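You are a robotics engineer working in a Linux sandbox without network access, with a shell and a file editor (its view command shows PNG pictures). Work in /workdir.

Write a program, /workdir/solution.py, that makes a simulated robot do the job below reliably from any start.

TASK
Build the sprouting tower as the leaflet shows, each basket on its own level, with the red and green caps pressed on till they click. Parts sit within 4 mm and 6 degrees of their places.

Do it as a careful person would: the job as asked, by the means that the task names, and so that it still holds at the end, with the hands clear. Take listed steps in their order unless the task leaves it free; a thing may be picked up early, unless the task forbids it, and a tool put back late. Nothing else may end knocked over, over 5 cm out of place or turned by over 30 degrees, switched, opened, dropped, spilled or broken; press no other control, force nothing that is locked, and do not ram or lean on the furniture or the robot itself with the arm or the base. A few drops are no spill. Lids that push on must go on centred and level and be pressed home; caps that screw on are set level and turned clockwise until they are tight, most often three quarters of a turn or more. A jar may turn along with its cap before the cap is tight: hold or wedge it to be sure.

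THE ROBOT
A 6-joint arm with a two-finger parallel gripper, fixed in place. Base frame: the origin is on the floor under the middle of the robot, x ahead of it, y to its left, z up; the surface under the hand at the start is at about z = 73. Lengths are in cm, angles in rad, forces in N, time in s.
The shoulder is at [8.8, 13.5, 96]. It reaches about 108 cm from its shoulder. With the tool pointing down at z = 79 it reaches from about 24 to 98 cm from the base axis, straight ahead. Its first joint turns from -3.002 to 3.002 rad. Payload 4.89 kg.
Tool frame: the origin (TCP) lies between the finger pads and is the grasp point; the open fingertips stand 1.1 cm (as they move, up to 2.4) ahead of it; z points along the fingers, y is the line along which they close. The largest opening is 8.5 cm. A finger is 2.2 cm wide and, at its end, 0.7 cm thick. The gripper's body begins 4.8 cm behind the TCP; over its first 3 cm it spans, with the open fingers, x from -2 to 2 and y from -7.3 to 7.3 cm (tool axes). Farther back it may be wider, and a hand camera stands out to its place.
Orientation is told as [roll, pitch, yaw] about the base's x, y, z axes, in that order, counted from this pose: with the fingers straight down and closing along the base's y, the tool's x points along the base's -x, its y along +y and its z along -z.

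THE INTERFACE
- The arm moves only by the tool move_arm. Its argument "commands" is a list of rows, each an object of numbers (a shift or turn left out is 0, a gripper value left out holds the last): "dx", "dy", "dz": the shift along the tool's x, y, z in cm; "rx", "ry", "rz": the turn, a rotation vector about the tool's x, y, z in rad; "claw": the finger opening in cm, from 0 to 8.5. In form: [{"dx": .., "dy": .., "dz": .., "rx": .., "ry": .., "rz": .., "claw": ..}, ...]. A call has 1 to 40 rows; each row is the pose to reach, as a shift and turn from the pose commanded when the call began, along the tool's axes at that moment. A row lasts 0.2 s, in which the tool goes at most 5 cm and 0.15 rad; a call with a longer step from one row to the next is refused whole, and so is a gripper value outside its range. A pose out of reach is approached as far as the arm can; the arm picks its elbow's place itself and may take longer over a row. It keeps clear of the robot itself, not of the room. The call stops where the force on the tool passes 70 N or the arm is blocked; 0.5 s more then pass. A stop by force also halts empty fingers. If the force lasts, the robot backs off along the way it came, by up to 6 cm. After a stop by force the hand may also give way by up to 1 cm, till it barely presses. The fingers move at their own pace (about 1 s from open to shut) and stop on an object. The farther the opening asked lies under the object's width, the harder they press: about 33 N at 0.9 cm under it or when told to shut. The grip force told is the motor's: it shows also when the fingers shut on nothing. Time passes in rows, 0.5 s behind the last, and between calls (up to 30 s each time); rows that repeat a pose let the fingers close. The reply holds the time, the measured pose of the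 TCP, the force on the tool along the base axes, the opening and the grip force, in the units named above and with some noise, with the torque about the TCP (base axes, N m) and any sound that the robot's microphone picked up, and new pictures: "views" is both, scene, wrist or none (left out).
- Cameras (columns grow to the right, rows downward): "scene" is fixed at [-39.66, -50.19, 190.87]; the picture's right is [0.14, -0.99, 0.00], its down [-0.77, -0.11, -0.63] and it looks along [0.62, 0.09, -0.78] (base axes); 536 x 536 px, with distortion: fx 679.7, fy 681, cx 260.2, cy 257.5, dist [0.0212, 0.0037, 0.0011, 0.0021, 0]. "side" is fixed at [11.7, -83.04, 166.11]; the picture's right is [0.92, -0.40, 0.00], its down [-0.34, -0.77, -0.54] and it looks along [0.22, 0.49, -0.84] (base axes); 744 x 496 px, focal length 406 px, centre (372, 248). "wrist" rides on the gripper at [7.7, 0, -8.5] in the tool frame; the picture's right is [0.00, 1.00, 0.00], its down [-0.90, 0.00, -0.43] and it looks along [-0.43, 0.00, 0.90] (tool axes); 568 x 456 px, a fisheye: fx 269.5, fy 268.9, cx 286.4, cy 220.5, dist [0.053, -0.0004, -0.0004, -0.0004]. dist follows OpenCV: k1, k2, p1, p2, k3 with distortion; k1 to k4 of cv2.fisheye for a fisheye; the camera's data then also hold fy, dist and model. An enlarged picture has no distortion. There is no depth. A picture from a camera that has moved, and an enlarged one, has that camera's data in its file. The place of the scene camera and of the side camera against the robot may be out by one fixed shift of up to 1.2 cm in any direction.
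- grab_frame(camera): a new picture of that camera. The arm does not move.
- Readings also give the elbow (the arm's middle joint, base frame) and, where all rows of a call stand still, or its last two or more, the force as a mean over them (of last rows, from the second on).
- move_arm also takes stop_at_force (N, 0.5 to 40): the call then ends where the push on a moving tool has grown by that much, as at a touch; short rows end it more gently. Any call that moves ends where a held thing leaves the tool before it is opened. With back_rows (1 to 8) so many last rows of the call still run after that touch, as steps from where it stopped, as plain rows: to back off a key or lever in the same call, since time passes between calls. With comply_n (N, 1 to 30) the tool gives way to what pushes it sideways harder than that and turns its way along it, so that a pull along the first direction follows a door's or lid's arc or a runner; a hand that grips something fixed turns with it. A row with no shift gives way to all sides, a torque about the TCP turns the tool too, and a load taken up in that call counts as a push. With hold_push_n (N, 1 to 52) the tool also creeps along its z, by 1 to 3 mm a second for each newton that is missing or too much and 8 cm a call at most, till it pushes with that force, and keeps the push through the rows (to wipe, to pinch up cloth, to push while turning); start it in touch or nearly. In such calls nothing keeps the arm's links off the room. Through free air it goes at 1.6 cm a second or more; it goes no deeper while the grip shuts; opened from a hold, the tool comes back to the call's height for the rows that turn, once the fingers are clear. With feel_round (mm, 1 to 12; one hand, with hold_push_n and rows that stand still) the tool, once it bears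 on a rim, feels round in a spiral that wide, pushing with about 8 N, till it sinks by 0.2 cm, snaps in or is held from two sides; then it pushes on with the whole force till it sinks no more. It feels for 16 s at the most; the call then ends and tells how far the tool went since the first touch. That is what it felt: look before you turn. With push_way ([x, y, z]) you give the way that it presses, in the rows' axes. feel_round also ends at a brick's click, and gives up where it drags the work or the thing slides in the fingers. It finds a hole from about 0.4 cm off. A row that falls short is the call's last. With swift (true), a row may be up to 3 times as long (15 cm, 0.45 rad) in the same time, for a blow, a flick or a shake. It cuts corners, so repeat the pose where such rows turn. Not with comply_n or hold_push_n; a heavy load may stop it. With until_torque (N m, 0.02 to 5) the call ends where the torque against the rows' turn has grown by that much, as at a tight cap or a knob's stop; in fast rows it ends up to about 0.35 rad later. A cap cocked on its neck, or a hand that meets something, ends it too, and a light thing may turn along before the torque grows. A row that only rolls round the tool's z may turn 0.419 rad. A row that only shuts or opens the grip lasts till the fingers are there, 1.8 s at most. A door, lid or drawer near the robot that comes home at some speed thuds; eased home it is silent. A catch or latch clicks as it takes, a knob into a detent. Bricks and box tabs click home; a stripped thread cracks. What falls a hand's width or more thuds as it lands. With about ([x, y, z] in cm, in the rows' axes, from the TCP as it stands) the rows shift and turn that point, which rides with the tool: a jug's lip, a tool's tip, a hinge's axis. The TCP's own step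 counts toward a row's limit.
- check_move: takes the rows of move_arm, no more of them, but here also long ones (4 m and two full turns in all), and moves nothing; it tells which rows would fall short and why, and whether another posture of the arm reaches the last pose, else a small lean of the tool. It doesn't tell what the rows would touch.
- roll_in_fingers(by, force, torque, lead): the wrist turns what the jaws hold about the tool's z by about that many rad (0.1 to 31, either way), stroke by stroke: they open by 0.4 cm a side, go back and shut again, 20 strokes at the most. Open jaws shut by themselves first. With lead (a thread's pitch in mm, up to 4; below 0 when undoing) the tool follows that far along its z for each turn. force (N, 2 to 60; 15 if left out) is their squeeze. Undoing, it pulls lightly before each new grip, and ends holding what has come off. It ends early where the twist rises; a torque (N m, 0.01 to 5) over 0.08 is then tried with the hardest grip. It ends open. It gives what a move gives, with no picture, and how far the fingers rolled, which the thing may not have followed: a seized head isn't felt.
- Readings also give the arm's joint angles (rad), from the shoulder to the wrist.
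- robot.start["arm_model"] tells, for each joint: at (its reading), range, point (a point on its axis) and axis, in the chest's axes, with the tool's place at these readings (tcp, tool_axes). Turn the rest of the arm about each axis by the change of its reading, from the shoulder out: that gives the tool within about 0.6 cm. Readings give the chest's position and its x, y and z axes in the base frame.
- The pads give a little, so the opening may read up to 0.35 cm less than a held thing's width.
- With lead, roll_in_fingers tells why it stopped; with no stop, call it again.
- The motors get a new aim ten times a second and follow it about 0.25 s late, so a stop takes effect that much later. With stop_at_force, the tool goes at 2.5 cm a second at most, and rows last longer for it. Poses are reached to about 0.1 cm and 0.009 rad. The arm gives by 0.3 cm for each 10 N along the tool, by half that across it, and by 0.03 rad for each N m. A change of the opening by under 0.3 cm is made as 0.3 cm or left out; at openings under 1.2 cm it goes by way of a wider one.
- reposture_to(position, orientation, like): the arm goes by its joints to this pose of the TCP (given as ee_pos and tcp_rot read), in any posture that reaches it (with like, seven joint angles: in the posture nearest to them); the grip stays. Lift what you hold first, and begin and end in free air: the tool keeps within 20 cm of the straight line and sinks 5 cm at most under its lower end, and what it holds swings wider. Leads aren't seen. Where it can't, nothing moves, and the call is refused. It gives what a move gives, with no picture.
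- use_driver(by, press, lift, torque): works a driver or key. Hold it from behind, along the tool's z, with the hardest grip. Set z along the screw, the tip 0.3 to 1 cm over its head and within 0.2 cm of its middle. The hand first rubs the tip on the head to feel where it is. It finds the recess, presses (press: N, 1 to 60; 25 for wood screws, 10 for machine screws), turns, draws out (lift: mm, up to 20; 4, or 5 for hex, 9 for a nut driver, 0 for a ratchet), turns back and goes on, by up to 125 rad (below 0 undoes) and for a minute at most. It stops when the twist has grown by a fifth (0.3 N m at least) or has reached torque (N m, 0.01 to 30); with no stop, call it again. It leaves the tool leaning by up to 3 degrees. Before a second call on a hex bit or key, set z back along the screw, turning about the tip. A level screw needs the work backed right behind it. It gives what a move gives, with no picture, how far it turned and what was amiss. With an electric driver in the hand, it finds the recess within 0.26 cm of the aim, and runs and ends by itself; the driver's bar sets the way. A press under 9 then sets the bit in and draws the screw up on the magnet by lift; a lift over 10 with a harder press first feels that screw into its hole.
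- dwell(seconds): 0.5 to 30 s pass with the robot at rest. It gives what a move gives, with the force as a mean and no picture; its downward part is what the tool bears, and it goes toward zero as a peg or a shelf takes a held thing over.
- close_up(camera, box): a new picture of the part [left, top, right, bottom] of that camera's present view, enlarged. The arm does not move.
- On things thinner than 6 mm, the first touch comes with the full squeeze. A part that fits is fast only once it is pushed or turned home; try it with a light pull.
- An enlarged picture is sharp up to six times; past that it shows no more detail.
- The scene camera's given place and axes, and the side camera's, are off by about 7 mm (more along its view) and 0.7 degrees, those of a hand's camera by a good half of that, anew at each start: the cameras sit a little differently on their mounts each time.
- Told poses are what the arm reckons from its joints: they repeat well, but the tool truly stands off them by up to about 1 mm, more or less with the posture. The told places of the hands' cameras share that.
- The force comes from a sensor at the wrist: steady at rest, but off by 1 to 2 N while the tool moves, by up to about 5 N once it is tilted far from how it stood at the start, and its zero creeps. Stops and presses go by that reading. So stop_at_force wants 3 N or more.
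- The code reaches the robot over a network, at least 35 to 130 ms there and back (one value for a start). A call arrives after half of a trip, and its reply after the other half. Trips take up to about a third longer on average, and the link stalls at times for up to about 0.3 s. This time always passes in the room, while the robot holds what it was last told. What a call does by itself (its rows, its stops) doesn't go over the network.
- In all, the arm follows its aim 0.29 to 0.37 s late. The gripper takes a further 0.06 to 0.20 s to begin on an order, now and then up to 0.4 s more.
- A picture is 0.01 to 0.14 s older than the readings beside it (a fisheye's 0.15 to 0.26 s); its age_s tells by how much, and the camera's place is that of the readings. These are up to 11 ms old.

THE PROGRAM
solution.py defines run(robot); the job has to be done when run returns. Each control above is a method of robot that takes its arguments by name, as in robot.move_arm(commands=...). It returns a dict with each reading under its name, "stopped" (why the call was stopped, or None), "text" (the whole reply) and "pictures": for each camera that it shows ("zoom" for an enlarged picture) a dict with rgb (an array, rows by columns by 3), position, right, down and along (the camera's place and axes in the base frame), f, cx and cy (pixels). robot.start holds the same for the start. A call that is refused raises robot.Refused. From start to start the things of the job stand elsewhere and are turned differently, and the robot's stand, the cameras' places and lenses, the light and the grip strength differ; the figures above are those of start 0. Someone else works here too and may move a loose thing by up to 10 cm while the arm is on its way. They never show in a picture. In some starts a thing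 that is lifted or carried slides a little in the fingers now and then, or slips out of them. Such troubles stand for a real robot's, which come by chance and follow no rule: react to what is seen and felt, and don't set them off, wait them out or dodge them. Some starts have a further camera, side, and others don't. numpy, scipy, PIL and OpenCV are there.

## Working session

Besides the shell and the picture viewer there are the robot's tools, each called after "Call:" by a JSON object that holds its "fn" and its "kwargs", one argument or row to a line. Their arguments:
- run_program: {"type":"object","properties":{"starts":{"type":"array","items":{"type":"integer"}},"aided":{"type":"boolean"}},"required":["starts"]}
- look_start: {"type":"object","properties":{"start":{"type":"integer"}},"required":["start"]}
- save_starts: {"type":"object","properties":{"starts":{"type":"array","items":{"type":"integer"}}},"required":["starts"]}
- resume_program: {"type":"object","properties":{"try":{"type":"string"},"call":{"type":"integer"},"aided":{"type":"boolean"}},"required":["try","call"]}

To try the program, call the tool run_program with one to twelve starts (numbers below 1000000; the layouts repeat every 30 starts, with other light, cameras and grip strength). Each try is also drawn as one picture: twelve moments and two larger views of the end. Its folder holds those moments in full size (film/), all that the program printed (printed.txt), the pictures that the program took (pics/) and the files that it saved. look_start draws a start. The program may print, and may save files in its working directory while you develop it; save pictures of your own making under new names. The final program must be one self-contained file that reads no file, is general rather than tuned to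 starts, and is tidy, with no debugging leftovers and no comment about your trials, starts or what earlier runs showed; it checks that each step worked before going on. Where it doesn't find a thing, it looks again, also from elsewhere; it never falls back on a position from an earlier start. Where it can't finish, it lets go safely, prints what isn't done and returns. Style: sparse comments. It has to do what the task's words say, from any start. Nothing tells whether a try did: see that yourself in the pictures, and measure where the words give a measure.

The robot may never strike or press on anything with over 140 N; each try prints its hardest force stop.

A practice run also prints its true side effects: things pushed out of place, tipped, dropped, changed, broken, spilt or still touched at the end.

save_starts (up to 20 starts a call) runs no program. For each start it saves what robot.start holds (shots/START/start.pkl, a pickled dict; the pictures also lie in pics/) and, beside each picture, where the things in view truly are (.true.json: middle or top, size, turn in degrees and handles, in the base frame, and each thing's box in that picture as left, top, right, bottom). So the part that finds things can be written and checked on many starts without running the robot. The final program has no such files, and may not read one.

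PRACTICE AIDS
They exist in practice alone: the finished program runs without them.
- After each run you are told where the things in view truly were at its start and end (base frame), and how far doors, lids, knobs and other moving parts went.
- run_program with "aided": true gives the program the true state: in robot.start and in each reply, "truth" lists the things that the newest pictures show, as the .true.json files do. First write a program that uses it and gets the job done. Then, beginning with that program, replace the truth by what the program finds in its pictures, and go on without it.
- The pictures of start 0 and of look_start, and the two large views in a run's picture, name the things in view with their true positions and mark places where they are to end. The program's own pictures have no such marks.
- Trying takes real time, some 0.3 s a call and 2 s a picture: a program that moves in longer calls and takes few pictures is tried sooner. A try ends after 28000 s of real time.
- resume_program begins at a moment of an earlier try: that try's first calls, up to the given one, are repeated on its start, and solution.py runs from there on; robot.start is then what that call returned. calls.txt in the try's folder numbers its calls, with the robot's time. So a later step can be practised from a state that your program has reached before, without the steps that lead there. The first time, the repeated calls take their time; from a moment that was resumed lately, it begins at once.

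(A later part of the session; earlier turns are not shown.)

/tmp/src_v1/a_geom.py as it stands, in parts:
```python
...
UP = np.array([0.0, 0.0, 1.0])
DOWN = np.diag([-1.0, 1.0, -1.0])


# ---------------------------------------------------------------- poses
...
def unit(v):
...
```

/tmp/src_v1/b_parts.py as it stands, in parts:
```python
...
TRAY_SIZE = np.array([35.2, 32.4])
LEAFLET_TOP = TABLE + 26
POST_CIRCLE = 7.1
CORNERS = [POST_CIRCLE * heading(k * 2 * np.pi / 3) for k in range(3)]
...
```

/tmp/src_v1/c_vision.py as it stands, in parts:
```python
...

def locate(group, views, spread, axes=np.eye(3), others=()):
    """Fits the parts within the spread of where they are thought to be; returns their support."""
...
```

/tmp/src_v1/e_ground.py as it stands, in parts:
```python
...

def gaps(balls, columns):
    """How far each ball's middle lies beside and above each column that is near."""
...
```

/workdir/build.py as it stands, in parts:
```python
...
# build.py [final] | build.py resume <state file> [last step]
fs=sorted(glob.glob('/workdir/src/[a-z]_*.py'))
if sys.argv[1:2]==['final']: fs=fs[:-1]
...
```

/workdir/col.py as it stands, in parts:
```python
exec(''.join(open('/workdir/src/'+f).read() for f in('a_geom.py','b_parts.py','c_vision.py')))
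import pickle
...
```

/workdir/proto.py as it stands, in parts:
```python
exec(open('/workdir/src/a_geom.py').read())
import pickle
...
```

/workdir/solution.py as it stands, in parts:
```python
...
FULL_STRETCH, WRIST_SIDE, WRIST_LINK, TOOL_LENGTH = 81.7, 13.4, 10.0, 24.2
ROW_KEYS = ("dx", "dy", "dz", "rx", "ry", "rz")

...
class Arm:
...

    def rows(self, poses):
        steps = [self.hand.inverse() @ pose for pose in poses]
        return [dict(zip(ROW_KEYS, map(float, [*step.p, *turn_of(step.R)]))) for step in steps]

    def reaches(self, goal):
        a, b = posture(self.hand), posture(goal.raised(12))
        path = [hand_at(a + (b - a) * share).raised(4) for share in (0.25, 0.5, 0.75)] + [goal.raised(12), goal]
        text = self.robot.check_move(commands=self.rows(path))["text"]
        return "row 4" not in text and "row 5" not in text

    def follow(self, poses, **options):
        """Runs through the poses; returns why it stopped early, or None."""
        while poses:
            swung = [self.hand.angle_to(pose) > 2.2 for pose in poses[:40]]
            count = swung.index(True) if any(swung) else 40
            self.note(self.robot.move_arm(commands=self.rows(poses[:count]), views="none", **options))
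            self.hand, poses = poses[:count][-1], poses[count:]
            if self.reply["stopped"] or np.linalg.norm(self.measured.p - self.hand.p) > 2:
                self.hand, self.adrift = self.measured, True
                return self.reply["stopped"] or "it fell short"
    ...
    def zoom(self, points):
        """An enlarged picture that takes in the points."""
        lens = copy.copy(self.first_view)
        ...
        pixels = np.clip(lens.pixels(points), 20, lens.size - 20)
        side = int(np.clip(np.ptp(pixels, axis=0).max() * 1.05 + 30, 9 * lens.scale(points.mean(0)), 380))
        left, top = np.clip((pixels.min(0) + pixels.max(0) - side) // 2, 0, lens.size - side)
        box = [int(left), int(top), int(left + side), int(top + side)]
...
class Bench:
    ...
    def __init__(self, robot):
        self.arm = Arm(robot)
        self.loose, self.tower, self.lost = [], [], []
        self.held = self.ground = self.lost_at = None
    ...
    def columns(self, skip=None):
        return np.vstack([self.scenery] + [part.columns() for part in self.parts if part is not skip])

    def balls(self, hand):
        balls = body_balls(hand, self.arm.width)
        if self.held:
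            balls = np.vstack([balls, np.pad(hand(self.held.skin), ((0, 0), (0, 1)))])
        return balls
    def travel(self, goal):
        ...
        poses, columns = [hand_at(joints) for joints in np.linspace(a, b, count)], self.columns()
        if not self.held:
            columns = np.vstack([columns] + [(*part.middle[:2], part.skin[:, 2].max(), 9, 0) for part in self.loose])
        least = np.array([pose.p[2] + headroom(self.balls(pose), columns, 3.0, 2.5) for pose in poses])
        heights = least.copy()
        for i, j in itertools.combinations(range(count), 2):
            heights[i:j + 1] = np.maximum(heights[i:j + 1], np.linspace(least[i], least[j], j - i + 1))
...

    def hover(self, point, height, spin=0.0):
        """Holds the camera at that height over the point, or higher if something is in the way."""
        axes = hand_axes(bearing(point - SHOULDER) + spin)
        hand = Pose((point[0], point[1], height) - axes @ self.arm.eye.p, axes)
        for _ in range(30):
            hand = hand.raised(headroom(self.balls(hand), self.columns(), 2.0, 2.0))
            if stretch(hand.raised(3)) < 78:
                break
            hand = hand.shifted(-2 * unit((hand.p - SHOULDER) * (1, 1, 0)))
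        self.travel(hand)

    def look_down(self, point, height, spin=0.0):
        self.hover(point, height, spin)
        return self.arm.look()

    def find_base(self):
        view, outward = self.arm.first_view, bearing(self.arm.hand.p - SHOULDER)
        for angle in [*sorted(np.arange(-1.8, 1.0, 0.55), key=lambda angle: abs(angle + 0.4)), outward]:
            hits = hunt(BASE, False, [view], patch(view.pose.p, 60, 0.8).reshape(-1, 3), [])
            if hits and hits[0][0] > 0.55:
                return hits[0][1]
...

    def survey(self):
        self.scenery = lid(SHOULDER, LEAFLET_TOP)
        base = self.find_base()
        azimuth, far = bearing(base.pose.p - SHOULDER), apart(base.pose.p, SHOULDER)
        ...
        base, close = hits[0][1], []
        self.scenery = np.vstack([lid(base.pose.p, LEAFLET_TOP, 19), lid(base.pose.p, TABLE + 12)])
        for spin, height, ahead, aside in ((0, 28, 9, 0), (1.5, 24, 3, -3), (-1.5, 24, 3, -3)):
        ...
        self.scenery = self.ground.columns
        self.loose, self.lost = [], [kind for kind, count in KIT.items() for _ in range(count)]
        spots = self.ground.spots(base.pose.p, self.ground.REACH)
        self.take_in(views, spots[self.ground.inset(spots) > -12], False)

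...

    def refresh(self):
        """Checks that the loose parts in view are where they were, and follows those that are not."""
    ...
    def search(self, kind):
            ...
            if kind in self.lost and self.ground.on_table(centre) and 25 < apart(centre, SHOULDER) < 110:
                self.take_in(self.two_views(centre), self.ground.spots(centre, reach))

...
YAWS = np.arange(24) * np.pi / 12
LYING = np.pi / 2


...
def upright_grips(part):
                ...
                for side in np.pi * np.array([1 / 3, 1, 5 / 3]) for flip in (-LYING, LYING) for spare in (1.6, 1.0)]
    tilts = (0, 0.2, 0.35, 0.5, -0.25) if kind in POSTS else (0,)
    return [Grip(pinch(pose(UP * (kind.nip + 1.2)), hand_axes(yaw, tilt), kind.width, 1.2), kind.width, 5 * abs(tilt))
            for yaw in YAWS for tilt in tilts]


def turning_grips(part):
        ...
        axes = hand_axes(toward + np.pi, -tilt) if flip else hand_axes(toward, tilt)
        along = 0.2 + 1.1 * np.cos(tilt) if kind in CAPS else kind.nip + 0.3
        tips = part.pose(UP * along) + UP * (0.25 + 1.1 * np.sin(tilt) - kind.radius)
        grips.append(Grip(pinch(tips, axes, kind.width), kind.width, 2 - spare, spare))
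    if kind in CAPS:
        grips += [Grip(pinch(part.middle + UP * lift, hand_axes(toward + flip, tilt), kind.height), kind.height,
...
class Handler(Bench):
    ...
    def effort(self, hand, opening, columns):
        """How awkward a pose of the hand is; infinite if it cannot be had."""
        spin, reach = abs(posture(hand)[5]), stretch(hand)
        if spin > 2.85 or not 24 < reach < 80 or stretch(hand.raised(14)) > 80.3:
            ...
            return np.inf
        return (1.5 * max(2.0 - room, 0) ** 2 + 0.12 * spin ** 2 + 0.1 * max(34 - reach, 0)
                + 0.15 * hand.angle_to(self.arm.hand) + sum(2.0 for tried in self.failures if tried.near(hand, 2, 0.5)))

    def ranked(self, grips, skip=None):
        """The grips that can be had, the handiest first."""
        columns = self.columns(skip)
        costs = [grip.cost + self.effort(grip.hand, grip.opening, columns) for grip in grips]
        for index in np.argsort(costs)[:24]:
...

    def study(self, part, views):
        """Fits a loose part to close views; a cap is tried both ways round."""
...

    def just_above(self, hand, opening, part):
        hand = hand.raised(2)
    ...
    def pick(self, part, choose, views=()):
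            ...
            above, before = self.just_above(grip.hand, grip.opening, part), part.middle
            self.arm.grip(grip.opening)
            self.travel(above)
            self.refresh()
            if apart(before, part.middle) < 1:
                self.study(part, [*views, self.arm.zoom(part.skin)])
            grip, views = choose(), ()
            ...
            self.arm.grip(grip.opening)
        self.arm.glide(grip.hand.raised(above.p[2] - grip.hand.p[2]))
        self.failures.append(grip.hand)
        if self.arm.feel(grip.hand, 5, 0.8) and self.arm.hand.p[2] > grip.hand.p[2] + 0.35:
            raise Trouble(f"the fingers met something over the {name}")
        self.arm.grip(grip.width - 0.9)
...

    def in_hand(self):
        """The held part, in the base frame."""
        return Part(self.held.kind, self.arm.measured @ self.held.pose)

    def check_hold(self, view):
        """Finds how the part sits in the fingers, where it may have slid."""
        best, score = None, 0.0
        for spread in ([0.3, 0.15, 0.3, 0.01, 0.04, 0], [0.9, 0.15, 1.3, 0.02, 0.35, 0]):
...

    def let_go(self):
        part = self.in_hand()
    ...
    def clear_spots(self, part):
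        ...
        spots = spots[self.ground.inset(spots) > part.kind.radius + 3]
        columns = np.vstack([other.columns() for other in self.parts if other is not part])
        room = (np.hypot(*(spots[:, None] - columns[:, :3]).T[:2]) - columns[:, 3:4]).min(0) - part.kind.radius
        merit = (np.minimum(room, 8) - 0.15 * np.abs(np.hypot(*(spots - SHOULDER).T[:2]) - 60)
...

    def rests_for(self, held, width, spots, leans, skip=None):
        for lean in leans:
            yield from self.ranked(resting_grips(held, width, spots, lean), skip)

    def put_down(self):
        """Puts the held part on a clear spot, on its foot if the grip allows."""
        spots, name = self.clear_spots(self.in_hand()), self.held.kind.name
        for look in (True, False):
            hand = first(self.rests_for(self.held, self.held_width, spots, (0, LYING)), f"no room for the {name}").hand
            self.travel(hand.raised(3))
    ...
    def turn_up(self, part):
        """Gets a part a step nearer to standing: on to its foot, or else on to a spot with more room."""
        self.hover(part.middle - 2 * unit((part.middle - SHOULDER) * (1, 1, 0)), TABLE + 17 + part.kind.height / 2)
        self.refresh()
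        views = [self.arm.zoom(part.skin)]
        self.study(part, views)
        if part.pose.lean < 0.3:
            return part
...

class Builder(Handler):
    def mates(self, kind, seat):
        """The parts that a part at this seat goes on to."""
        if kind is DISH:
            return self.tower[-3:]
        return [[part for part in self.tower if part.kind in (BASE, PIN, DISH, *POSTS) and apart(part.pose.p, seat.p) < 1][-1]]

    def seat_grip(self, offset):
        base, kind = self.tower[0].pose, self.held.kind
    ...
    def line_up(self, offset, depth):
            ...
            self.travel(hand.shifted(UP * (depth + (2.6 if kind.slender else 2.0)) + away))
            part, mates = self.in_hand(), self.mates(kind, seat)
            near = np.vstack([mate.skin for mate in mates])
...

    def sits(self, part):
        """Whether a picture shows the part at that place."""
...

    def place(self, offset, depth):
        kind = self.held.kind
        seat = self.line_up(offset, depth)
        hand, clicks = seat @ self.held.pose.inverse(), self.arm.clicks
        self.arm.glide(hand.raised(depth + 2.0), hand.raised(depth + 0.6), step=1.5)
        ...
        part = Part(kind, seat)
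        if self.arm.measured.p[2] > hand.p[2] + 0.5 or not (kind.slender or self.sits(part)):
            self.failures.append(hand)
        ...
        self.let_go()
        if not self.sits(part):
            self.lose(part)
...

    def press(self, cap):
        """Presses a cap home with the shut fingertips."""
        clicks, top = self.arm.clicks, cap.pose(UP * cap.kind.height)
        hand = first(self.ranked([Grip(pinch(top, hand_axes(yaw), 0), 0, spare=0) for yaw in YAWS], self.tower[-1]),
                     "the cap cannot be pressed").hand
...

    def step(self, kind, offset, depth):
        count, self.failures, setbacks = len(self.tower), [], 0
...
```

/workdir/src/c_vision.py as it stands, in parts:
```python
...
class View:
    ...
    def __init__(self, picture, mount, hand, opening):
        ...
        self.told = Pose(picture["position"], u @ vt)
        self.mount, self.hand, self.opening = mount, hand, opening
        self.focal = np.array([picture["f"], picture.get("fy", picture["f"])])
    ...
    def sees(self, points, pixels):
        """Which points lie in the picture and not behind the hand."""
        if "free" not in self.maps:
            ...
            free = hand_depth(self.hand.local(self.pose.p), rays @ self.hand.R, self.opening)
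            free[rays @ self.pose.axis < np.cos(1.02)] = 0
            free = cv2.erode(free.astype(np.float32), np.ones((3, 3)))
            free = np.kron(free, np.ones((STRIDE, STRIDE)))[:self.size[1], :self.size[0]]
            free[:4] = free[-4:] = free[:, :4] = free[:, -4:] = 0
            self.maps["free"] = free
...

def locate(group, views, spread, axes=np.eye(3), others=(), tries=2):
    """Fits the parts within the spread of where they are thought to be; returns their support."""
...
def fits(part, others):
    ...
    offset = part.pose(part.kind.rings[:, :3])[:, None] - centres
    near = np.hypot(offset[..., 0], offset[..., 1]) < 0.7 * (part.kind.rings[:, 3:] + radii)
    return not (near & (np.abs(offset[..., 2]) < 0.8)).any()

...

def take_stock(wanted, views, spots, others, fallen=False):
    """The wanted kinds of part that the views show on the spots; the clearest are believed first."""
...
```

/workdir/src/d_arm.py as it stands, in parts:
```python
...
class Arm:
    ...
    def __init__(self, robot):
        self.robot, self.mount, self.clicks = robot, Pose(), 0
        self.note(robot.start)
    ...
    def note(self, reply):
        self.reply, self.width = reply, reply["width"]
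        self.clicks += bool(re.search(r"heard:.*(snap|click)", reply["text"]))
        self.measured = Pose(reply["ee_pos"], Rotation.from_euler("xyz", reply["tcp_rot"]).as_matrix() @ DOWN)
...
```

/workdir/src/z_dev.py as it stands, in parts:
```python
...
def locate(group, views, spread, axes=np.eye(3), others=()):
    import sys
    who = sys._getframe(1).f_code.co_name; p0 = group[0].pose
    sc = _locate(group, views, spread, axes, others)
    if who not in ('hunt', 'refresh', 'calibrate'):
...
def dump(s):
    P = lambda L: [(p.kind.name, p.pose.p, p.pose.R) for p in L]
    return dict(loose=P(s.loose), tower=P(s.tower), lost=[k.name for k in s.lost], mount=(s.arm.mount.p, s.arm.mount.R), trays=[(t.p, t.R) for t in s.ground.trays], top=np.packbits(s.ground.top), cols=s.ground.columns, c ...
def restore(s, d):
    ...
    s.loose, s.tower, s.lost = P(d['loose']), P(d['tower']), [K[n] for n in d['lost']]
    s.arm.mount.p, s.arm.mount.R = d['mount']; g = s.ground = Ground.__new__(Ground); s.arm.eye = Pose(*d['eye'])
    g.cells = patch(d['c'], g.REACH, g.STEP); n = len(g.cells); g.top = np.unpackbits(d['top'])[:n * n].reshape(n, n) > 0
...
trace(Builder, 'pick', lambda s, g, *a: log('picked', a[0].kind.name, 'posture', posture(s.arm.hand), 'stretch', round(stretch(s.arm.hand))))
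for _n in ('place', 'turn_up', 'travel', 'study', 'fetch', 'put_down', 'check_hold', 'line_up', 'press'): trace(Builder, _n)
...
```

```bash
cd /workdir && python - <<'E'
import re
def sub(f,a,b,n=1):
    s=open(f).read(); assert s.count(a)>=1,(f,a); open(f,'w').write(s.replace(a,b) if n==0 else s.replace(a,b,n))
def between(f,a,b,new):
    s=open(f).read(); i=s.index(a); j=s.index(b,i) if b else len(s); open(f,'w').write(s[:i]+new+s[j:])
V,A,B,H,T,Z=['src/'+n+'.py' for n in('c_vision','d_arm','f_bench','g_hands','h_task','z_dev')]
# vision
sub(V,"self.mount, self.hand, self.opening = mount, hand, opening","self.mount, self.hand, self.opening, self.load = mount, hand, opening, None")
sub(V,'"""Which points lie in the picture and not behind the hand."""','"""Which points lie in the picture and not behind the hand or its load."""')
sub(V,"""            free[rays @ self.pose.axis < np.cos(1.02)] = 0
""","""            free[rays @ self.pose.axis < np.cos(1.02)] = 0
            if self.load:
                free[hides(self.load, self.pose.p + 40 * rays.reshape(-1, 3), self.pose.p).reshape(free.shape)] = 0
""")
sub(V,"""    near = np.hypot(offset[..., 0], offset[..., 1]) < 0.7 * (part.kind.rings[:, 3:] + radii)
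""","""    own = part.kind.rings[:, 3:]
    near = np.hypot(offset[..., 0], offset[..., 1]) < np.maximum(0.7 * (own + radii), np.maximum(own, radii) - 0.1)
""")
between(V,"def take_stock",None,"")
# arm
between(A,"    def rows(self","    def follow",'''    def rows(self, poses):
        rows, vector = [], np.zeros(3)
        for step in (self.hand.inverse() @ pose for pose in poses):
            short = turn_of(step.R)
            vector = min(short, short - 2 * np.pi * unit(short), key=lambda v: np.linalg.norm(v - vector))
            rows.append(dict(zip(ROW_KEYS, map(float, [*step.p, *vector]))))
        return rows

    def reaches(self, goal):
        """Whether the arm can come straight down to the goal."""
        a, b = posture(self.hand), posture(goal.raised(12))
        path = [hand_at(a + (b - a) * share).raised(4) for share in (0.25, 0.5, 0.75)]
        text = self.robot.check_move(commands=self.rows(path + [goal.raised(z) for z in (12, 6, 0)]))["text"]
        return not re.search(r"fall short: row (\\d, )*[456]", text)

''')
sub(A,'''            if self.reply["stopped"] or np.linalg.norm(self.measured.p - self.hand.p) > 2:
''','''            if self.reply["stopped"] or "out of reach" in self.reply["text"] or np.linalg.norm(self.measured.p - self.hand.p) > 2:
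''')
sub(A,'''"""An enlarged picture that takes in the points."""''','''"""A picture that takes in the points, enlarged where that is of use."""''')
sub(A,'''        side = int(np.clip(np.ptp(pixels, axis=0).max() * 1.05 + 30, 9 * lens.scale(points.mean(0)), 380))
''','''        side = int(max(np.ptp(pixels, axis=0).max() * 1.05 + 30, min(9 * lens.scale(points.mean(0)), 200)))
        if side > 280:
            return self.look()
''')
# bench
sub(B,'''        if not self.held:
            columns = np.vstack([columns] + [(*part.middle[:2], part.skin[:, 2].max(), 9, 0) for part in self.loose])
''','''        if not self.held:
            columns = np.vstack([columns] + [(*part.middle[:2], part.skin[:, 2].max(), 9, 0) for part in self.loose])
        if self.lost:
            columns = np.vstack([columns, lid(SHOULDER, TALLEST_PART)])
''')
between(B,"    def hover","    def look_down",'''    def hover(self, point, height, spin=0.0):
        """Holds the camera at that height over the point, or as near to that as room and reach allow."""
        axes = hand_axes(bearing(point - SHOULDER) + spin)
        hand = Pose((point[0], point[1], height) - axes @ self.arm.eye.p, axes)
        for _ in range(40):
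            hand = hand.raised(headroom(self.balls(hand), self.columns(), 2.0, 2.0))
            outward, first_joint = unit((hand.p - SHOULDER) * (1, 1, 0)), posture(hand)[0]
            shift = (outward * ((posture(hand)[1] < 32) * 1.0 - (stretch(hand.raised(3)) > 78))
                     + np.cross(UP, outward) * (first_joint < FIRST_JOINT_END))
            if not shift.any():
                break
            hand = hand.shifted(1.5 * shift)
        self.travel(hand)

    def peer(self, part, height):
        """A close picture of the part from nearly straight above."""
        self.hover(part.middle - 0.12 * height * unit((part.middle - SHOULDER) * (1, 1, 0)), part.middle[2] + height)
        return self.arm.zoom(part.skin)

''')
sub(B,'''        self.hover(point, height, spin)
        return self.arm.look()
''','''        self.hover(point, height, spin)
        view = self.arm.look()
        view.load = self.held and self.in_hand()
        return view
''')
sub(B,'''    def balls(self, hand):''','''    def in_hand(self):
        """The held part, in the base frame."""
        return Part(self.held.kind, self.arm.measured @ self.held.pose)

    def balls(self, hand):''')
between(H,"    def in_hand","    def check_hold","")
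sub(B,"lid(base.pose.p, TABLE + 12)","lid(base.pose.p, TALLEST_PART)",0)
sub('src/b_parts.py',"LEAFLET_TOP = TABLE + 26\n","TALLEST_PART = TABLE + 12\nLEAFLET_TOP = TABLE + 26\n")
sub(A,'ROW_KEYS =','FIRST_JOINT_END = -1.8\nROW_KEYS =')
between(B,"        self.take_in(views, spots[self.ground.inset(spots) > -12], False)","    def refresh",'''        spots = spots[self.ground.inset(spots) > -12]
        self.take_in(views, spots, 0.8, lambda part: True)
        self.take_in(views, spots, 0.4, self.confirms)
        for kind in dict.fromkeys(self.lost):
            self.search(kind)
        self.pins = [Part(PIN, part.pose) for part in self.loose if part.kind in POSTS and part.pose.lean < 0.1]

    def take_in(self, views, spots, least, believed, fallen=False):
        """Notes the lost parts that the views show on the spots, the clearest first."""
        hits = [hit for kind in dict.fromkeys(self.lost)
                for lying in ((True, False) if fallen and kind.slender else (kind in CAPS,))
                for hit in hunt(kind, lying, views, spots, self.parts, self.lost.count(kind))]
        for score, part in sorted(hits, key=lambda hit: -hit[0] - 0.01 * hit[1].kind.extent):
            if score > least and part.kind in self.lost and fits(part, self.parts) and believed(part):
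                self.lost.remove(part.kind)
                self.loose.append(part)

    def confirms(self, part):
        return self.study(part, [self.peer(part, 21)]) > 0.62 and fits(part, self.parts)

    def study(self, part, views):
        """Fits a loose part to close views, a cap both ways round; returns its support."""
        others = [other for other in self.parts if other is not part]
        lying = abs(part.pose.lean - LYING) < 0.7
        trials = [part.copy()]
        if part.kind in CAPS:
            trials.append(Part(part.kind, part.pose @ Pose(UP * part.kind.height, DOWN)))
        spin = 0.4 if lying else 0.1 if part.kind.folds else 0
        slope = 0.06 if lying and part.kind in POSTS else 0
        axes = turn(UP * bearing(part.pose.axis))
        scores = [locate([trial], views, [0.7, 0.7, 0.3, 0, slope, spin], axes, others) for trial in trials]
        best = int(scores[-1] > scores[0] + (0 if lying else 0.1))
        part.pose = trials[best].pose
        sunk, ray = self.ground.height(part.middle) - part.skin[:, 2].min(), part.middle - views[-1].pose.p
        if abs(sunk) < 0.35:
            part.pose = part.pose.shifted(ray * sunk / ray[2])
        return scores[best]

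''')
sub(B,"self.take_in(self.two_views(centre), self.ground.spots(centre, reach))","self.take_in(self.two_views(centre), self.ground.spots(centre, reach), 0.45, self.confirms, fallen=True)")
sub(B,"self.loose, self.tower, self.lost = [], [], []","self.loose, self.tower, self.lost, self.pins = [], [], [], []")
sub(B,"[part.columns() for part in self.parts if part is not skip]","[part.columns() for part in self.parts + self.pins if part is not skip]")
sub(B,"""    def survey(self):
        self.scenery = lid(SHOULDER, LEAFLET_TOP)
""","""    def survey(self):
        self.scenery, self.loose, self.tower, self.lost = lid(SHOULDER, LEAFLET_TOP), [], [], []
""")
sub(B,"self.loose, self.lost = [], [kind for kind","self.lost = [kind for kind")
sub(H,"LYING = np.pi / 2\n","")
sub('src/a_geom.py',"DOWN = np.diag([-1.0, 1.0, -1.0])\n","DOWN = np.diag([-1.0, 1.0, -1.0])\nLYING = np.pi / 2\n")
# hands
between(H,"    def study","    def just_above",'''    def inspect(self, part, views):
        if self.study(part, views) < 0.55:
            self.loose.remove(part)
            self.lose(part)
            raise Trouble(f"the {part.kind.name} is not where it was")

''')
sub(H,"self.study(part, [*views,","self.inspect(part, [*views,")
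sub(H,'''        self.hover(part.middle - 2 * unit((part.middle - SHOULDER) * (1, 1, 0)), TABLE + 17 + part.kind.height / 2)
        self.refresh()
        views = [self.arm.zoom(part.skin)]
        self.study(part, views)
''','''        views = [self.peer(part, 16 + part.kind.height / 2)]
        self.inspect(part, views)
''')
sub(H,'''    tilts = (0, 0.2, 0.35, 0.5, -0.25) if kind in POSTS else (0,)
    return [Grip(pinch(pose(UP * (kind.nip + 1.2)), hand_axes(yaw, tilt), kind.width, 1.2), kind.width, 5 * abs(tilt))
            for yaw in YAWS for tilt in tilts]
''','''    tilts, price = ((0, 0.2, 0.35, 0.5, -0.25), 5) if kind in POSTS else ((0, -0.15, 0.15, -0.3, 0.3), 14)
    return [Grip(pinch(pose(UP * (kind.nip + 1.2)), hand_axes(yaw, tilt), kind.width, 1.2), kind.width, price * abs(tilt))
            for yaw in YAWS for tilt in tilts]
''')
sub(H,'''        along = 0.2 + 1.1 * np.cos(tilt) if kind in CAPS else kind.nip + 0.3
        tips = part.pose(UP * along) + UP * (0.25 + 1.1 * np.sin(tilt) - kind.radius)
        grips.append(Grip(pinch(tips, axes, kind.width), kind.width, 2 - spare, spare))
''','''        places = [0.2 + 1.1 * np.cos(tilt)] if kind in CAPS else kind.nip + np.array([0.3, 1.7, -1.2, -2.2])
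        for rank, along in enumerate(places):
            tips = part.pose(UP * along) + UP * (0.25 + 1.1 * np.sin(tilt) - kind.radius)
            grips.append(Grip(pinch(tips, axes, kind.width), kind.width, 2 - spare + rank, spare))
''')
between(H,"        spin, reach = abs(posture","        balls = body_balls",'''        first_joint, _, _, _, roll, spin = posture(hand)
        reach = stretch(hand)
        if abs(spin) > 2.85 or roll < -0.75 or first_joint < -2.05 or reach < 18 or stretch(hand.raised(14)) > 80.3:
            return np.inf
''')
sub(H,'''0.1 * max(34 - reach, 0)
''','''0.1 * max(34 - reach, 0)
                + 25 * max(FIRST_JOINT_END - first_joint, 0)
''')
sub(H,'''            self.arm.grip(grip.opening)
            self.travel(above)
''','''            self.arm.grip(grip.opening)
            self.failures.append(grip.hand)
            self.travel(above)
            self.failures.pop()
''')
sub(H,'''        self.arm.glide(grip.hand.raised(above.p[2] - grip.hand.p[2]))
        self.failures.append(grip.hand)
''','''        self.failures.append(grip.hand)
        self.arm.glide(grip.hand.raised(above.p[2] - grip.hand.p[2]))
''')
between(H,"        best, score = None, 0.0","    def let_go",'''        spin = 0.03 if self.held.kind.folds else 0
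        for spread in ([0.5, 0.1, 0.8, 0.01, 0.16, spin], [1.0, 0.15, 1.5, 0.02, 0.45, spin]):
            part = self.in_hand()
            if locate([part], [view], spread, self.arm.measured.R, self.tower, tries=4) > 0.55:
                self.held.pose = self.arm.measured.inverse() @ part.pose
                return
        raise Trouble(f"the {self.held.kind.name} is not seen in the hand")

''')
sub(H,"for other in self.parts if other is not part])\n        room","for other in self.parts + self.pins if other is not part])\n        room")
between(H,"    def rests_for","    def put_down",'''    def rests_for(self, held, width, spots, leans, skip=None):
        columns, body = self.columns(skip), np.pad(held.skin, ((0, 0), (0, 1)))
        for lean in leans:
            yield from self.ranked([grip for grip in resting_grips(held, width, spots, lean)
                                    if clearance(np.c_[grip.hand(body[:, :3]), body[:, 3]], columns) > 1.2], skip)

''')
sub(H,'''        columns, body = self.columns(skip), np.pad(held.skin, ((0, 0), (0, 1)))
''','''        columns = self.columns(skip)
''')
sub(H,"clearance(np.c_[grip.hand(body[:, :3]), body[:, 3]], columns)","clearance(specks(grip.hand(held.skin)), columns)")
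sub(B,"np.pad(hand(self.held.skin), ((0, 0), (0, 1)))","specks(hand(self.held.skin))")
sub('src/e_ground.py',"def gaps(","def specks(points):\n    \"\"\"The points as balls of no size.\"\"\"\n    return np.pad(points, ((0, 0), (0, 1)))\n\n\ndef gaps(")
sub(H,'''    def put_down(self):
''','''    def put_down(self, leans=(0, LYING)):
''')
sub(H,"self.held_width, spots, (0, LYING))","self.held_width, spots, leans)")
# task
between(T,"    def mates","    def seat_grip",'''    def frame(self, seat):
        """The rigid parts of the tower near the level of a seat."""
        return [part for part in self.tower if part.kind in (BASE, PIN, DISH, *POSTS) and part.skin[:, 2].max() > seat.p[2] - 9]

''')
between(T,"            part, mates = self.in_hand()","    def sits",'''            part, frame = self.in_hand(), self.frame(seat)
            near = np.vstack([member.skin for member in frame])
            near = near[(near[:, 2] > seat.p[2] - 1.2) & (np.hypot(*(near - seat.p).T[:2]) < (6 if kind is RED_CAP else kind.radius + 5))]
            view = self.arm.zoom(np.vstack([part.skin, near]))
            self.check_hold(view)
            if not before.near(self.held.pose, 1.0, 0.08):
                continue
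            part, copies = self.in_hand(), [member.copy() for member in frame]
            others = [part] + [other for other in self.tower if other not in frame]
            locate(copies, [view], [0.3, 0.3, 0, 0, 0, 0.02], others=others)
            pegs = [member for member in copies if member.kind.slender and apart(member.pose.p, seat.p) < 1][-1:]
            if support(pegs or copies, [view], copies + others) < 0.45:
                self.find_tower()
                continue
            moved = copies[0].pose @ frame[0].pose.inverse()
            self.tower, seat = [Part(member.kind, moved @ member.pose) for member in self.tower], moved @ seat
            return seat if kind.folds else Pose(seat.p, swing(part.pose.axis, UP) @ part.pose.R)
        raise Trouble(f"the {kind.name} could not be lined up with its seat")

''')
between(T,"    def sits","    def place",'''    def sits(self, part, view):
        """Whether the view shows the part at that place."""
        seen = part.copy()
        score = locate([seen], [view], [0.3, 0.3, 0.3, 0.05, 0.05, 0.05 if part.kind.folds else 0], others=self.tower)
        return score > 0.45 and np.linalg.norm(seen.skin - part.skin, axis=1).max() < 0.55

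''')
sub(T,"or not (kind.slender or self.sits(part)):","or not self.sits(part, self.arm.zoom(part.skin)):")
between(T,"        if not self.sits(part):","    def press",'''        if not self.sits(part, self.arm.zoom(part.skin)):
            self.lose(part)
            raise Trouble(f"the {kind.name} did not stay on its seat")

''')
sub(T,"hand, clicks = seat @ self.held.pose.inverse(), self.arm.clicks","hand = seat @ self.held.pose.inverse()")
between(T,"    def step",None,'''    def fell_home(self, part):
        """Whether a part that was lost over its seat has come to sit on it."""
        if part.kind not in self.lost or self.lost_at is None or apart(self.lost_at, part.middle) > 4:
            return False
        self.tower.append(part)
        view = self.peer(part, 19)
        self.tower.pop()
        if self.sits(part, view):
            self.lost.remove(part.kind)
            return True
        return False

    def attempt(self, kind, offset, depth, setbacks):
        if self.held and (setbacks % 3 == 0 or self.in_hand().pose.lean > 0.6):
            self.put_down((LYING, 0) if kind in CAPS and setbacks > 3 else (0, LYING))
        if not self.fell_home(Part(kind, self.tower[0].pose @ upright(*offset))):
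            if not self.held:
                self.fetch(kind)
            self.place(offset, depth)

    def step(self, kind, offset, depth):
        self.failures, clicks = [], self.arm.clicks
        self.persist(lambda setbacks: self.attempt(kind, offset, depth, setbacks), 12)
        self.tower.append(Part(kind, self.tower[0].pose @ upright(*offset)))
        if kind in CAPS and self.arm.clicks == clicks:
            self.persist(lambda _: self.press(self.tower[-1]), 3)

    def persist(self, action, tries):
        """Repeats the action, telling it the number of setbacks, until it works."""
        for setbacks in range(tries):
            try:
                return action(setbacks)
            except Trouble:
                self.recover()
                if setbacks == tries - 1:
                    raise

    def build(self):
        self.persist(lambda _: self.survey(), 3)
        while self.steps:
            self.step(*self.steps[0])
            self.steps.pop(0)

    def withdraw(self):
        """Puts down what the hand holds and raises it clear of the work."""
        if self.held:
            try:
                self.persist(lambda _: self.held and self.put_down(), 2)
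            except Trouble:
                self.arm.feel(self.arm.hand.raised(TABLE - self.arm.hand.p[2]), 4, 1.0)
                self.arm.grip(self.held_width + 1.0)
        self.arm.follow(spaced([self.arm.hand, self.arm.hand.raised(12)], 2.0))


def run(robot):
    builder = Builder(robot)
    try:
        builder.build()
    except (Trouble, robot.Refused) as trouble:
        print(f"Stopped: {trouble}. Not done: {', '.join(kind.name for kind, _, _ in builder.steps)}.")
    builder.withdraw()
''')
sub(T,'''class Builder(Handler):
''','''class Builder(Handler):
    def __init__(self, robot):
        super().__init__(robot)
        self.steps = leaflet_steps()

''')
sub(T,"for yaw in YAWS], self.tower[-1]),","for yaw in YAWS], cap),")
# dev
sub(Z,"def locate(group, views, spread, axes=np.eye(3), others=()):","def locate(group, views, spread, axes=np.eye(3), others=(), tries=2):")
sub(Z,"_locate(group, views, spread, axes, others)","_locate(group, views, spread, axes, others, tries)")
sub(Z,"who = sys._getframe(1).f_code.co_name;","who = sys._getframe(1).f_code.co_name; who = sys._getframe(2).f_code.co_name if who == '<listcomp>' else who;")
sub(Z,"def take_in(s, views, spots, fallen=True):\n    n = len(s.loose); _take(s, views, spots, fallen)","def take_in(s, views, spots, least, believed, fallen=False):\n    n = len(s.loose); _take(s, views, spots, least, believed, fallen)")
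sub(Z,"'study', 'fetch'","'inspect', 'fetch'")
sub(Z,"return dict(loose=P(s.loose),","return dict(pins=P(s.pins), loose=P(s.loose),")
sub(Z,"    s.arm.mount.p, s.arm.mount.R = d['mount']","    s.pins = P(d.get('pins', []))\n    s.arm.mount.p, s.arm.mount.R = d['mount']")
E
python --version; python build.py && tail -c 300 src/c_vision.py && python -m pyflakes solution.py 2>&1 | head
```

```text
Python 3.13.15
(part.middle)
        spin = 0.4 if lying and kind in CAPS else 0.15 if lying or kind.folds else 0
        found.append((locate([part], views, [0.6, 0.6, 0.2, 0, 0, spin], others=others), part))
        if len(tried) > count + 3:
            break
    return sorted(found, key=lambda hit: -hit[0])
python3.13: No module named pyflakes
```

```bash
cd /workdir && python build.py && cat src/h_task.py && sed -n '/def survey/,/def confirms/p' src/f_bench.py && tail -22 src/z_dev.py
```

```text
# ---------------------------------------------------------------- the job

def leaflet_steps():
    """Each part in its turn, with its seat over the base and how far it slides on to it."""
    steps, level = [(GREEN_BASKET, UP * BASE_WELL, 2.1)], BASE_TOP
    for post, basket in ((LONG_POST, PURPLE_BASKET), (SHORT_POST, YELLOW_BASKET)):
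        steps += [(post, corner + UP * level, 1.5) for corner in CORNERS]
        level += post.height - PEG
        floor = UP * (level + DISH_FLOOR)
        steps += [(DISH, UP * level, PEG), (RED_CAP, floor, 1.5), (basket, floor, 2.4)]
        level += EAR_TOP
    return steps + [(DOME, floor, 5.6)] + [(GREEN_CAP, corner + UP * level, 1.4) for corner in CORNERS]


class Builder(Handler):
    def __init__(self, robot):
        super().__init__(robot)
        self.steps = leaflet_steps()

    def frame(self, seat):
        """The rigid parts of the tower near the level of a seat."""
        return [part for part in self.tower if part.kind in (BASE, PIN, DISH, *POSTS) and part.skin[:, 2].max() > seat.p[2] - 9]

    def seat_grip(self, offset):
        base, kind = self.tower[0].pose, self.held.kind
        grips = []
        for yaw in np.arange(3) * 2 * np.pi / 3 if kind.folds else YAWS:
            hand = base @ upright(*offset, yaw) @ self.held.pose.inverse()
            grips.append(Grip(hand, self.held_width, 0.15 * max(9 - apart(hand(self.arm.eye.p), base.p), 0), 1.0))
        return first(self.ranked(grips), f"the hand has no room at the seat of the {kind.name}")

    def line_up(self, offset, depth):
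        """Brings the held part over its seat, and returns that seat as seen from there."""
        kind = self.held.kind
        for _ in range(3):
            hand, before = self.seat_grip(offset).hand, self.held.pose
            seat = hand @ before
            away = 0 if kind.slender else 3 * unit((seat.p - hand(self.arm.eye.p)) * (1, 1, 0))
            self.travel(hand.shifted(UP * (depth + (2.6 if kind.slender else 2.0)) + away))
            part, frame = self.in_hand(), self.frame(seat)
            near = np.vstack([member.skin for member in frame])
            near = near[(near[:, 2] > seat.p[2] - 1.2) & (np.hypot(*(near - seat.p).T[:2]) < (6 if kind is RED_CAP else kind.radius + 5))]
            view = self.arm.zoom(np.vstack([part.skin, near]))
            self.check_hold(view)
            if not before.near(self.held.pose, 1.0, 0.08):
                continue
            part, copies = self.in_hand(), [member.copy() for member in frame]
            others = [part] + [other for other in self.tower if other not in frame]
            locate(copies, [view], [0.3, 0.3, 0, 0, 0, 0.02], others=others)
            pegs = [member for member in copies if member.kind.slender and apart(member.pose.p, seat.p) < 1][-1:]
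            if support(pegs or copies, [view], copies + others) < 0.45:
                self.find_tower()
                continue
            moved = copies[0].pose @ frame[0].pose.inverse()
            self.tower, seat = [Part(member.kind, moved @ member.pose) for member in self.tower], moved @ seat
            return seat if kind.folds else Pose(seat.p, swing(part.pose.axis, UP) @ part.pose.R)
        raise Trouble(f"the {kind.name} could not be lined up with its seat")

    def sits(self, part, view):
        """Whether the view shows the part at that place."""
        seen = part.copy()
        score = locate([seen], [view], [0.3, 0.3, 0.3, 0.05, 0.05, 0.05 if part.kind.folds else 0], others=self.tower)
        return score > 0.45 and np.linalg.norm(seen.skin - part.skin, axis=1).max() < 0.55

    def place(self, offset, depth):
        kind = self.held.kind
        seat = self.line_up(offset, depth)
        hand = seat @ self.held.pose.inverse()
        self.arm.glide(hand.raised(depth + 2.0), hand.raised(depth + 0.6), step=1.5)
        self.arm.feel(hand.raised(-0.7 if kind in CAPS else -0.3), 10 if kind in CAPS else 5, depth + 1.0)
        if self.arm.measured.p[2] > hand.p[2] + 0.5 and any(apart(tried.p, hand.p) < 3 for tried in self.failures):
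            self.arm.push(8, feel_round=3)
        part = Part(kind, seat)
        if self.arm.measured.p[2] > hand.p[2] + 0.5 or not self.sits(part, self.arm.zoom(part.skin)):
            self.failures.append(hand)
            self.arm.glide(self.arm.hand.raised(hand.p[2] + depth + 2.0 - self.arm.hand.p[2]), step=1.0)
            raise Trouble(f"the {kind.name} did not go on to its seat")
        self.let_go()
        if not self.sits(part, self.arm.zoom(part.skin)):
            self.lose(part)
            raise Trouble(f"the {kind.name} did not stay on its seat")

    def press(self, cap):
        """Presses a cap home with the shut fingertips."""
        clicks, top = self.arm.clicks, cap.pose(UP * cap.kind.height)
        hand = first(self.ranked([Grip(pinch(top, hand_axes(yaw), 0), 0, spare=0) for yaw in YAWS], cap),
                     "the cap cannot be pressed").hand
        self.arm.grip(0)
        self.travel(hand.raised(1.5))
        self.arm.feel(hand.raised(-0.4), 5, 1.2)
        for force in (22, 36, 52):
            if self.arm.clicks == clicks:
                self.arm.push(force)
        self.arm.glide(self.arm.hand.raised(5), step=1.5)
        if self.arm.clicks == clicks:
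            raise Trouble(f"the {cap.kind.name} did not click")

    def recover(self):
        """Notes a part that has left the fingers, and gets the hand free."""
        self.arm.follow(spaced([self.arm.hand, self.arm.hand.raised(2)], 1.0))
        if self.held and self.arm.width < self.held_width - 0.22:
            self.lose(self.in_hand())
            self.held = None

    def fell_home(self, part):
        """Whether a part that was lost over its seat has come to sit on it."""
        if part.kind not in self.lost or self.lost_at is None or apart(self.lost_at, part.middle) > 4:
            return False
        self.tower.append(part)
        view = self.peer(part, 19)
        self.tower.pop()
        if self.sits(part, view):
            self.lost.remove(part.kind)
            return True
        return False

    def attempt(self, kind, offset, depth, setbacks):
        if self.held and (setbacks % 3 == 0 or self.in_hand().pose.lean > 0.6):
            self.put_down((LYING, 0) if kind in CAPS and setbacks > 3 else (0, LYING))
        if not self.fell_home(Part(kind, self.tower[0].pose @ upright(*offset))):
            if not self.held:
                self.fetch(kind)
            self.place(offset, depth)

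    def step(self, kind, offset, depth):
        self.failures, clicks = [], self.arm.clicks
        self.persist(lambda setbacks: self.attempt(kind, offset, depth, setbacks), 12)
        self.tower.append(Part(kind, self.tower[0].pose @ upright(*offset)))
        if kind in CAPS and self.arm.clicks == clicks:
            self.persist(lambda _: self.press(self.tower[-1]), 3)

    def persist(self, action, tries):
        """Repeats the action, telling it the number of setbacks, until it works."""
        for setbacks in range(tries):
            try:
                return action(setbacks)
            except Trouble:
                self.recover()
                if setbacks == tries - 1:
                    raise

    def build(self):
        self.persist(lambda _: self.survey(), 3)
        while self.steps:
            self.step(*self.steps[0])
            self.steps.pop(0)

    def withdraw(self):
        """Puts down what the hand holds and raises it clear of the work."""
        if self.held:
            try:
                self.persist(lambda _: self.held and self.put_down(), 2)
            except Trouble:
                self.arm.feel(self.arm.hand.raised(TABLE - self.arm.hand.p[2]), 4, 1.0)
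                self.arm.grip(self.held_width + 1.0)
        self.arm.follow(spaced([self.arm.hand, self.arm.hand.raised(12)], 2.0))


def run(robot):
    builder = Builder(robot)
    try:
        builder.build()
    except (Trouble, robot.Refused) as trouble:
        print(f"Stopped: {trouble}. Not done: {', '.join(kind.name for kind, _, _ in builder.steps)}.")
    builder.withdraw()
    def survey(self):
        self.scenery, self.loose, self.tower, self.lost = lid(SHOULDER, LEAFLET_TOP), [], [], []
        base = self.find_base()
        azimuth, far = bearing(base.pose.p - SHOULDER), apart(base.pose.p, SHOULDER)
        views = [self.look_down(SHOULDER + (far - 2) * heading(azimuth + angle), TABLE + 41) for angle in (0.42, -0.42, 0)]
        hits = hunt(BASE, False, views[-1:], patch(base.pose.p, 14, 0.6).reshape(-1, 3), [])
        if not hits:
            raise Trouble("the base was not found again")
        base, close = hits[0][1], []
        self.scenery = np.vstack([lid(base.pose.p, LEAFLET_TOP, 19), lid(base.pose.p, TALLEST_PART)])
        for spin, height, ahead, aside in ((0, 28, 9, 0), (1.5, 24, 3, -3), (-1.5, 24, 3, -3)):
            shift = turn(UP * (azimuth + spin)) @ (ahead, aside * np.sign(spin), 0)
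            self.hover(base.pose.p - shift, TABLE + height, spin)
            close.append(self.arm.zoom(base.skin))
        self.calibrate(base, views + close)
        base = self.tower[0]
        self.ground = Ground(views, base)
        self.scenery = np.vstack([self.ground.columns, lid(base.pose.p, TALLEST_PART)])
        for tray in self.ground.trays:
            outward = turn(UP * bearing(tray.p - SHOULDER))
            views += [self.look_down(tray.p + outward @ (-7, aside, 0), TABLE + 31) for aside in (-8, 8)]
        self.ground = Ground(views, base)
        self.scenery = self.ground.columns
        self.lost = [kind for kind, count in KIT.items() for _ in range(count)]
        spots = self.ground.spots(base.pose.p, self.ground.REACH)
        spots = spots[self.ground.inset(spots) > -12]
        self.take_in(views, spots, 0.8, lambda part: True)
        self.take_in(views, spots, 0.4, self.confirms)
        for kind in dict.fromkeys(self.lost):
            self.search(kind)
        self.pins = [Part(PIN, part.pose) for part in self.loose if part.kind in POSTS and part.pose.lean < 0.1]

    def take_in(self, views, spots, least, believed, fallen=False):
        """Notes the lost parts that the views show on the spots, the clearest first."""
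        hits = [hit for kind in dict.fromkeys(self.lost)
                for lying in ((True, False) if fallen and kind.slender else (kind in CAPS,))
                for hit in hunt(kind, lying, views, spots, self.parts, self.lost.count(kind))]
        for score, part in sorted(hits, key=lambda hit: -hit[0] - 0.01 * hit[1].kind.extent):
            if score > least and part.kind in self.lost and fits(part, self.parts) and believed(part):
                self.lost.remove(part.kind)
                self.loose.append(part)

    def confirms(self, part):
def take_in(s, views, spots, least, believed, fallen=False):
    n = len(s.loose); _take(s, views, spots, least, believed, fallen)
    if fallen: shout('took in', [(p.kind.name, p.middle.round(1).tolist(), round(p.pose.lean, 1)) for p in s.loose[n:]])
Bench.take_in = take_in
_refresh = Bench.refresh
def refresh(s):
    old = [p.middle for p in s.loose]; _refresh(s)
    for p, m in zip(s.loose, old):
        if apart(p.middle, m) > 0.01: shout('moved', p.kind.name, m, p.middle)
Bench.refresh = refresh
RESUME = None
_run = run
def run(robot):
    spy = Spy(robot)
    if RESUME:
        src = pickle.loads(RESUME[0]); DEV['n'] = RESUME[1]
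        spy.start = dict(robot.start, pictures=robot.grab_frame(camera='wrist')['pictures']); DEV['n'] += 1
        Builder.survey = lambda s: restore(s, src)
        _steps = leaflet_steps(); globals()['leaflet_steps'] = lambda: _steps[len(src['tower']) - 4:RESUME[2]]
    try: _run(spy)
    except Exception: print(traceback.format_exc()[-500:]); log(traceback.format_exc())
    flush(); print('real', round(time.time() - DEV['t']), 'steps done', DEV.get('done'))
```

```bash
cd /workdir && cat > ed.py <<'E'
G,P,V,A,E,B,H,T,Z=['/workdir/src/'+n+'.py' for n in('a_geom','b_parts','c_vision','d_arm','e_ground','f_bench','g_hands','h_task','z_dev')]
def sub(f,a,b,n=1):
    s=open(f).read(); assert s.count(a)>=1,(f,a); open(f,'w').write(s.replace(a,b) if n==0 else s.replace(a,b,n))
def between(f,a,b,new):
    s=open(f).read(); i=s.index(a); j=s.index(b,i) if b else len(s); open(f,'w').write(s[:i]+new+s[j:])
E
python - <<'E'
from ed import *
sub(A,"self.robot, self.mount, self.clicks = robot, Pose(), 0","self.robot, self.mount, self.clicked = robot, Pose(), False")
sub(A,"self.clicks += bool(","self.clicked |= bool(")
sub(T,"clicks, top = self.arm.clicks, cap.pose(UP * cap.kind.height)","top = cap.pose(UP * cap.kind.height)")
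sub(T,"if self.arm.clicks == clicks:","if not self.arm.clicked:",0)
sub(T,"self.failures, clicks = [], self.arm.clicks","self.failures = []")
sub(T,"if kind in CAPS and self.arm.clicks == clicks:","if kind in CAPS and not self.arm.clicked:")
sub(T,"""        self.arm.glide(hand.raised(depth + 2.0), hand.raised(depth + 0.6), step=1.5)
""","""        self.arm.glide(hand.raised(depth + 2.0), hand.raised(depth + 0.6), step=1.5)
        self.arm.clicked = False
""")
sub(T,"""    def attempt(self, kind, offset, depth, setbacks):
""","""    def attempt(self, kind, offset, depth, setbacks):
        self.arm.clicked = False
""")
E
grep -n clicks src/*.py; python build.py
```

```text
(no output)
```

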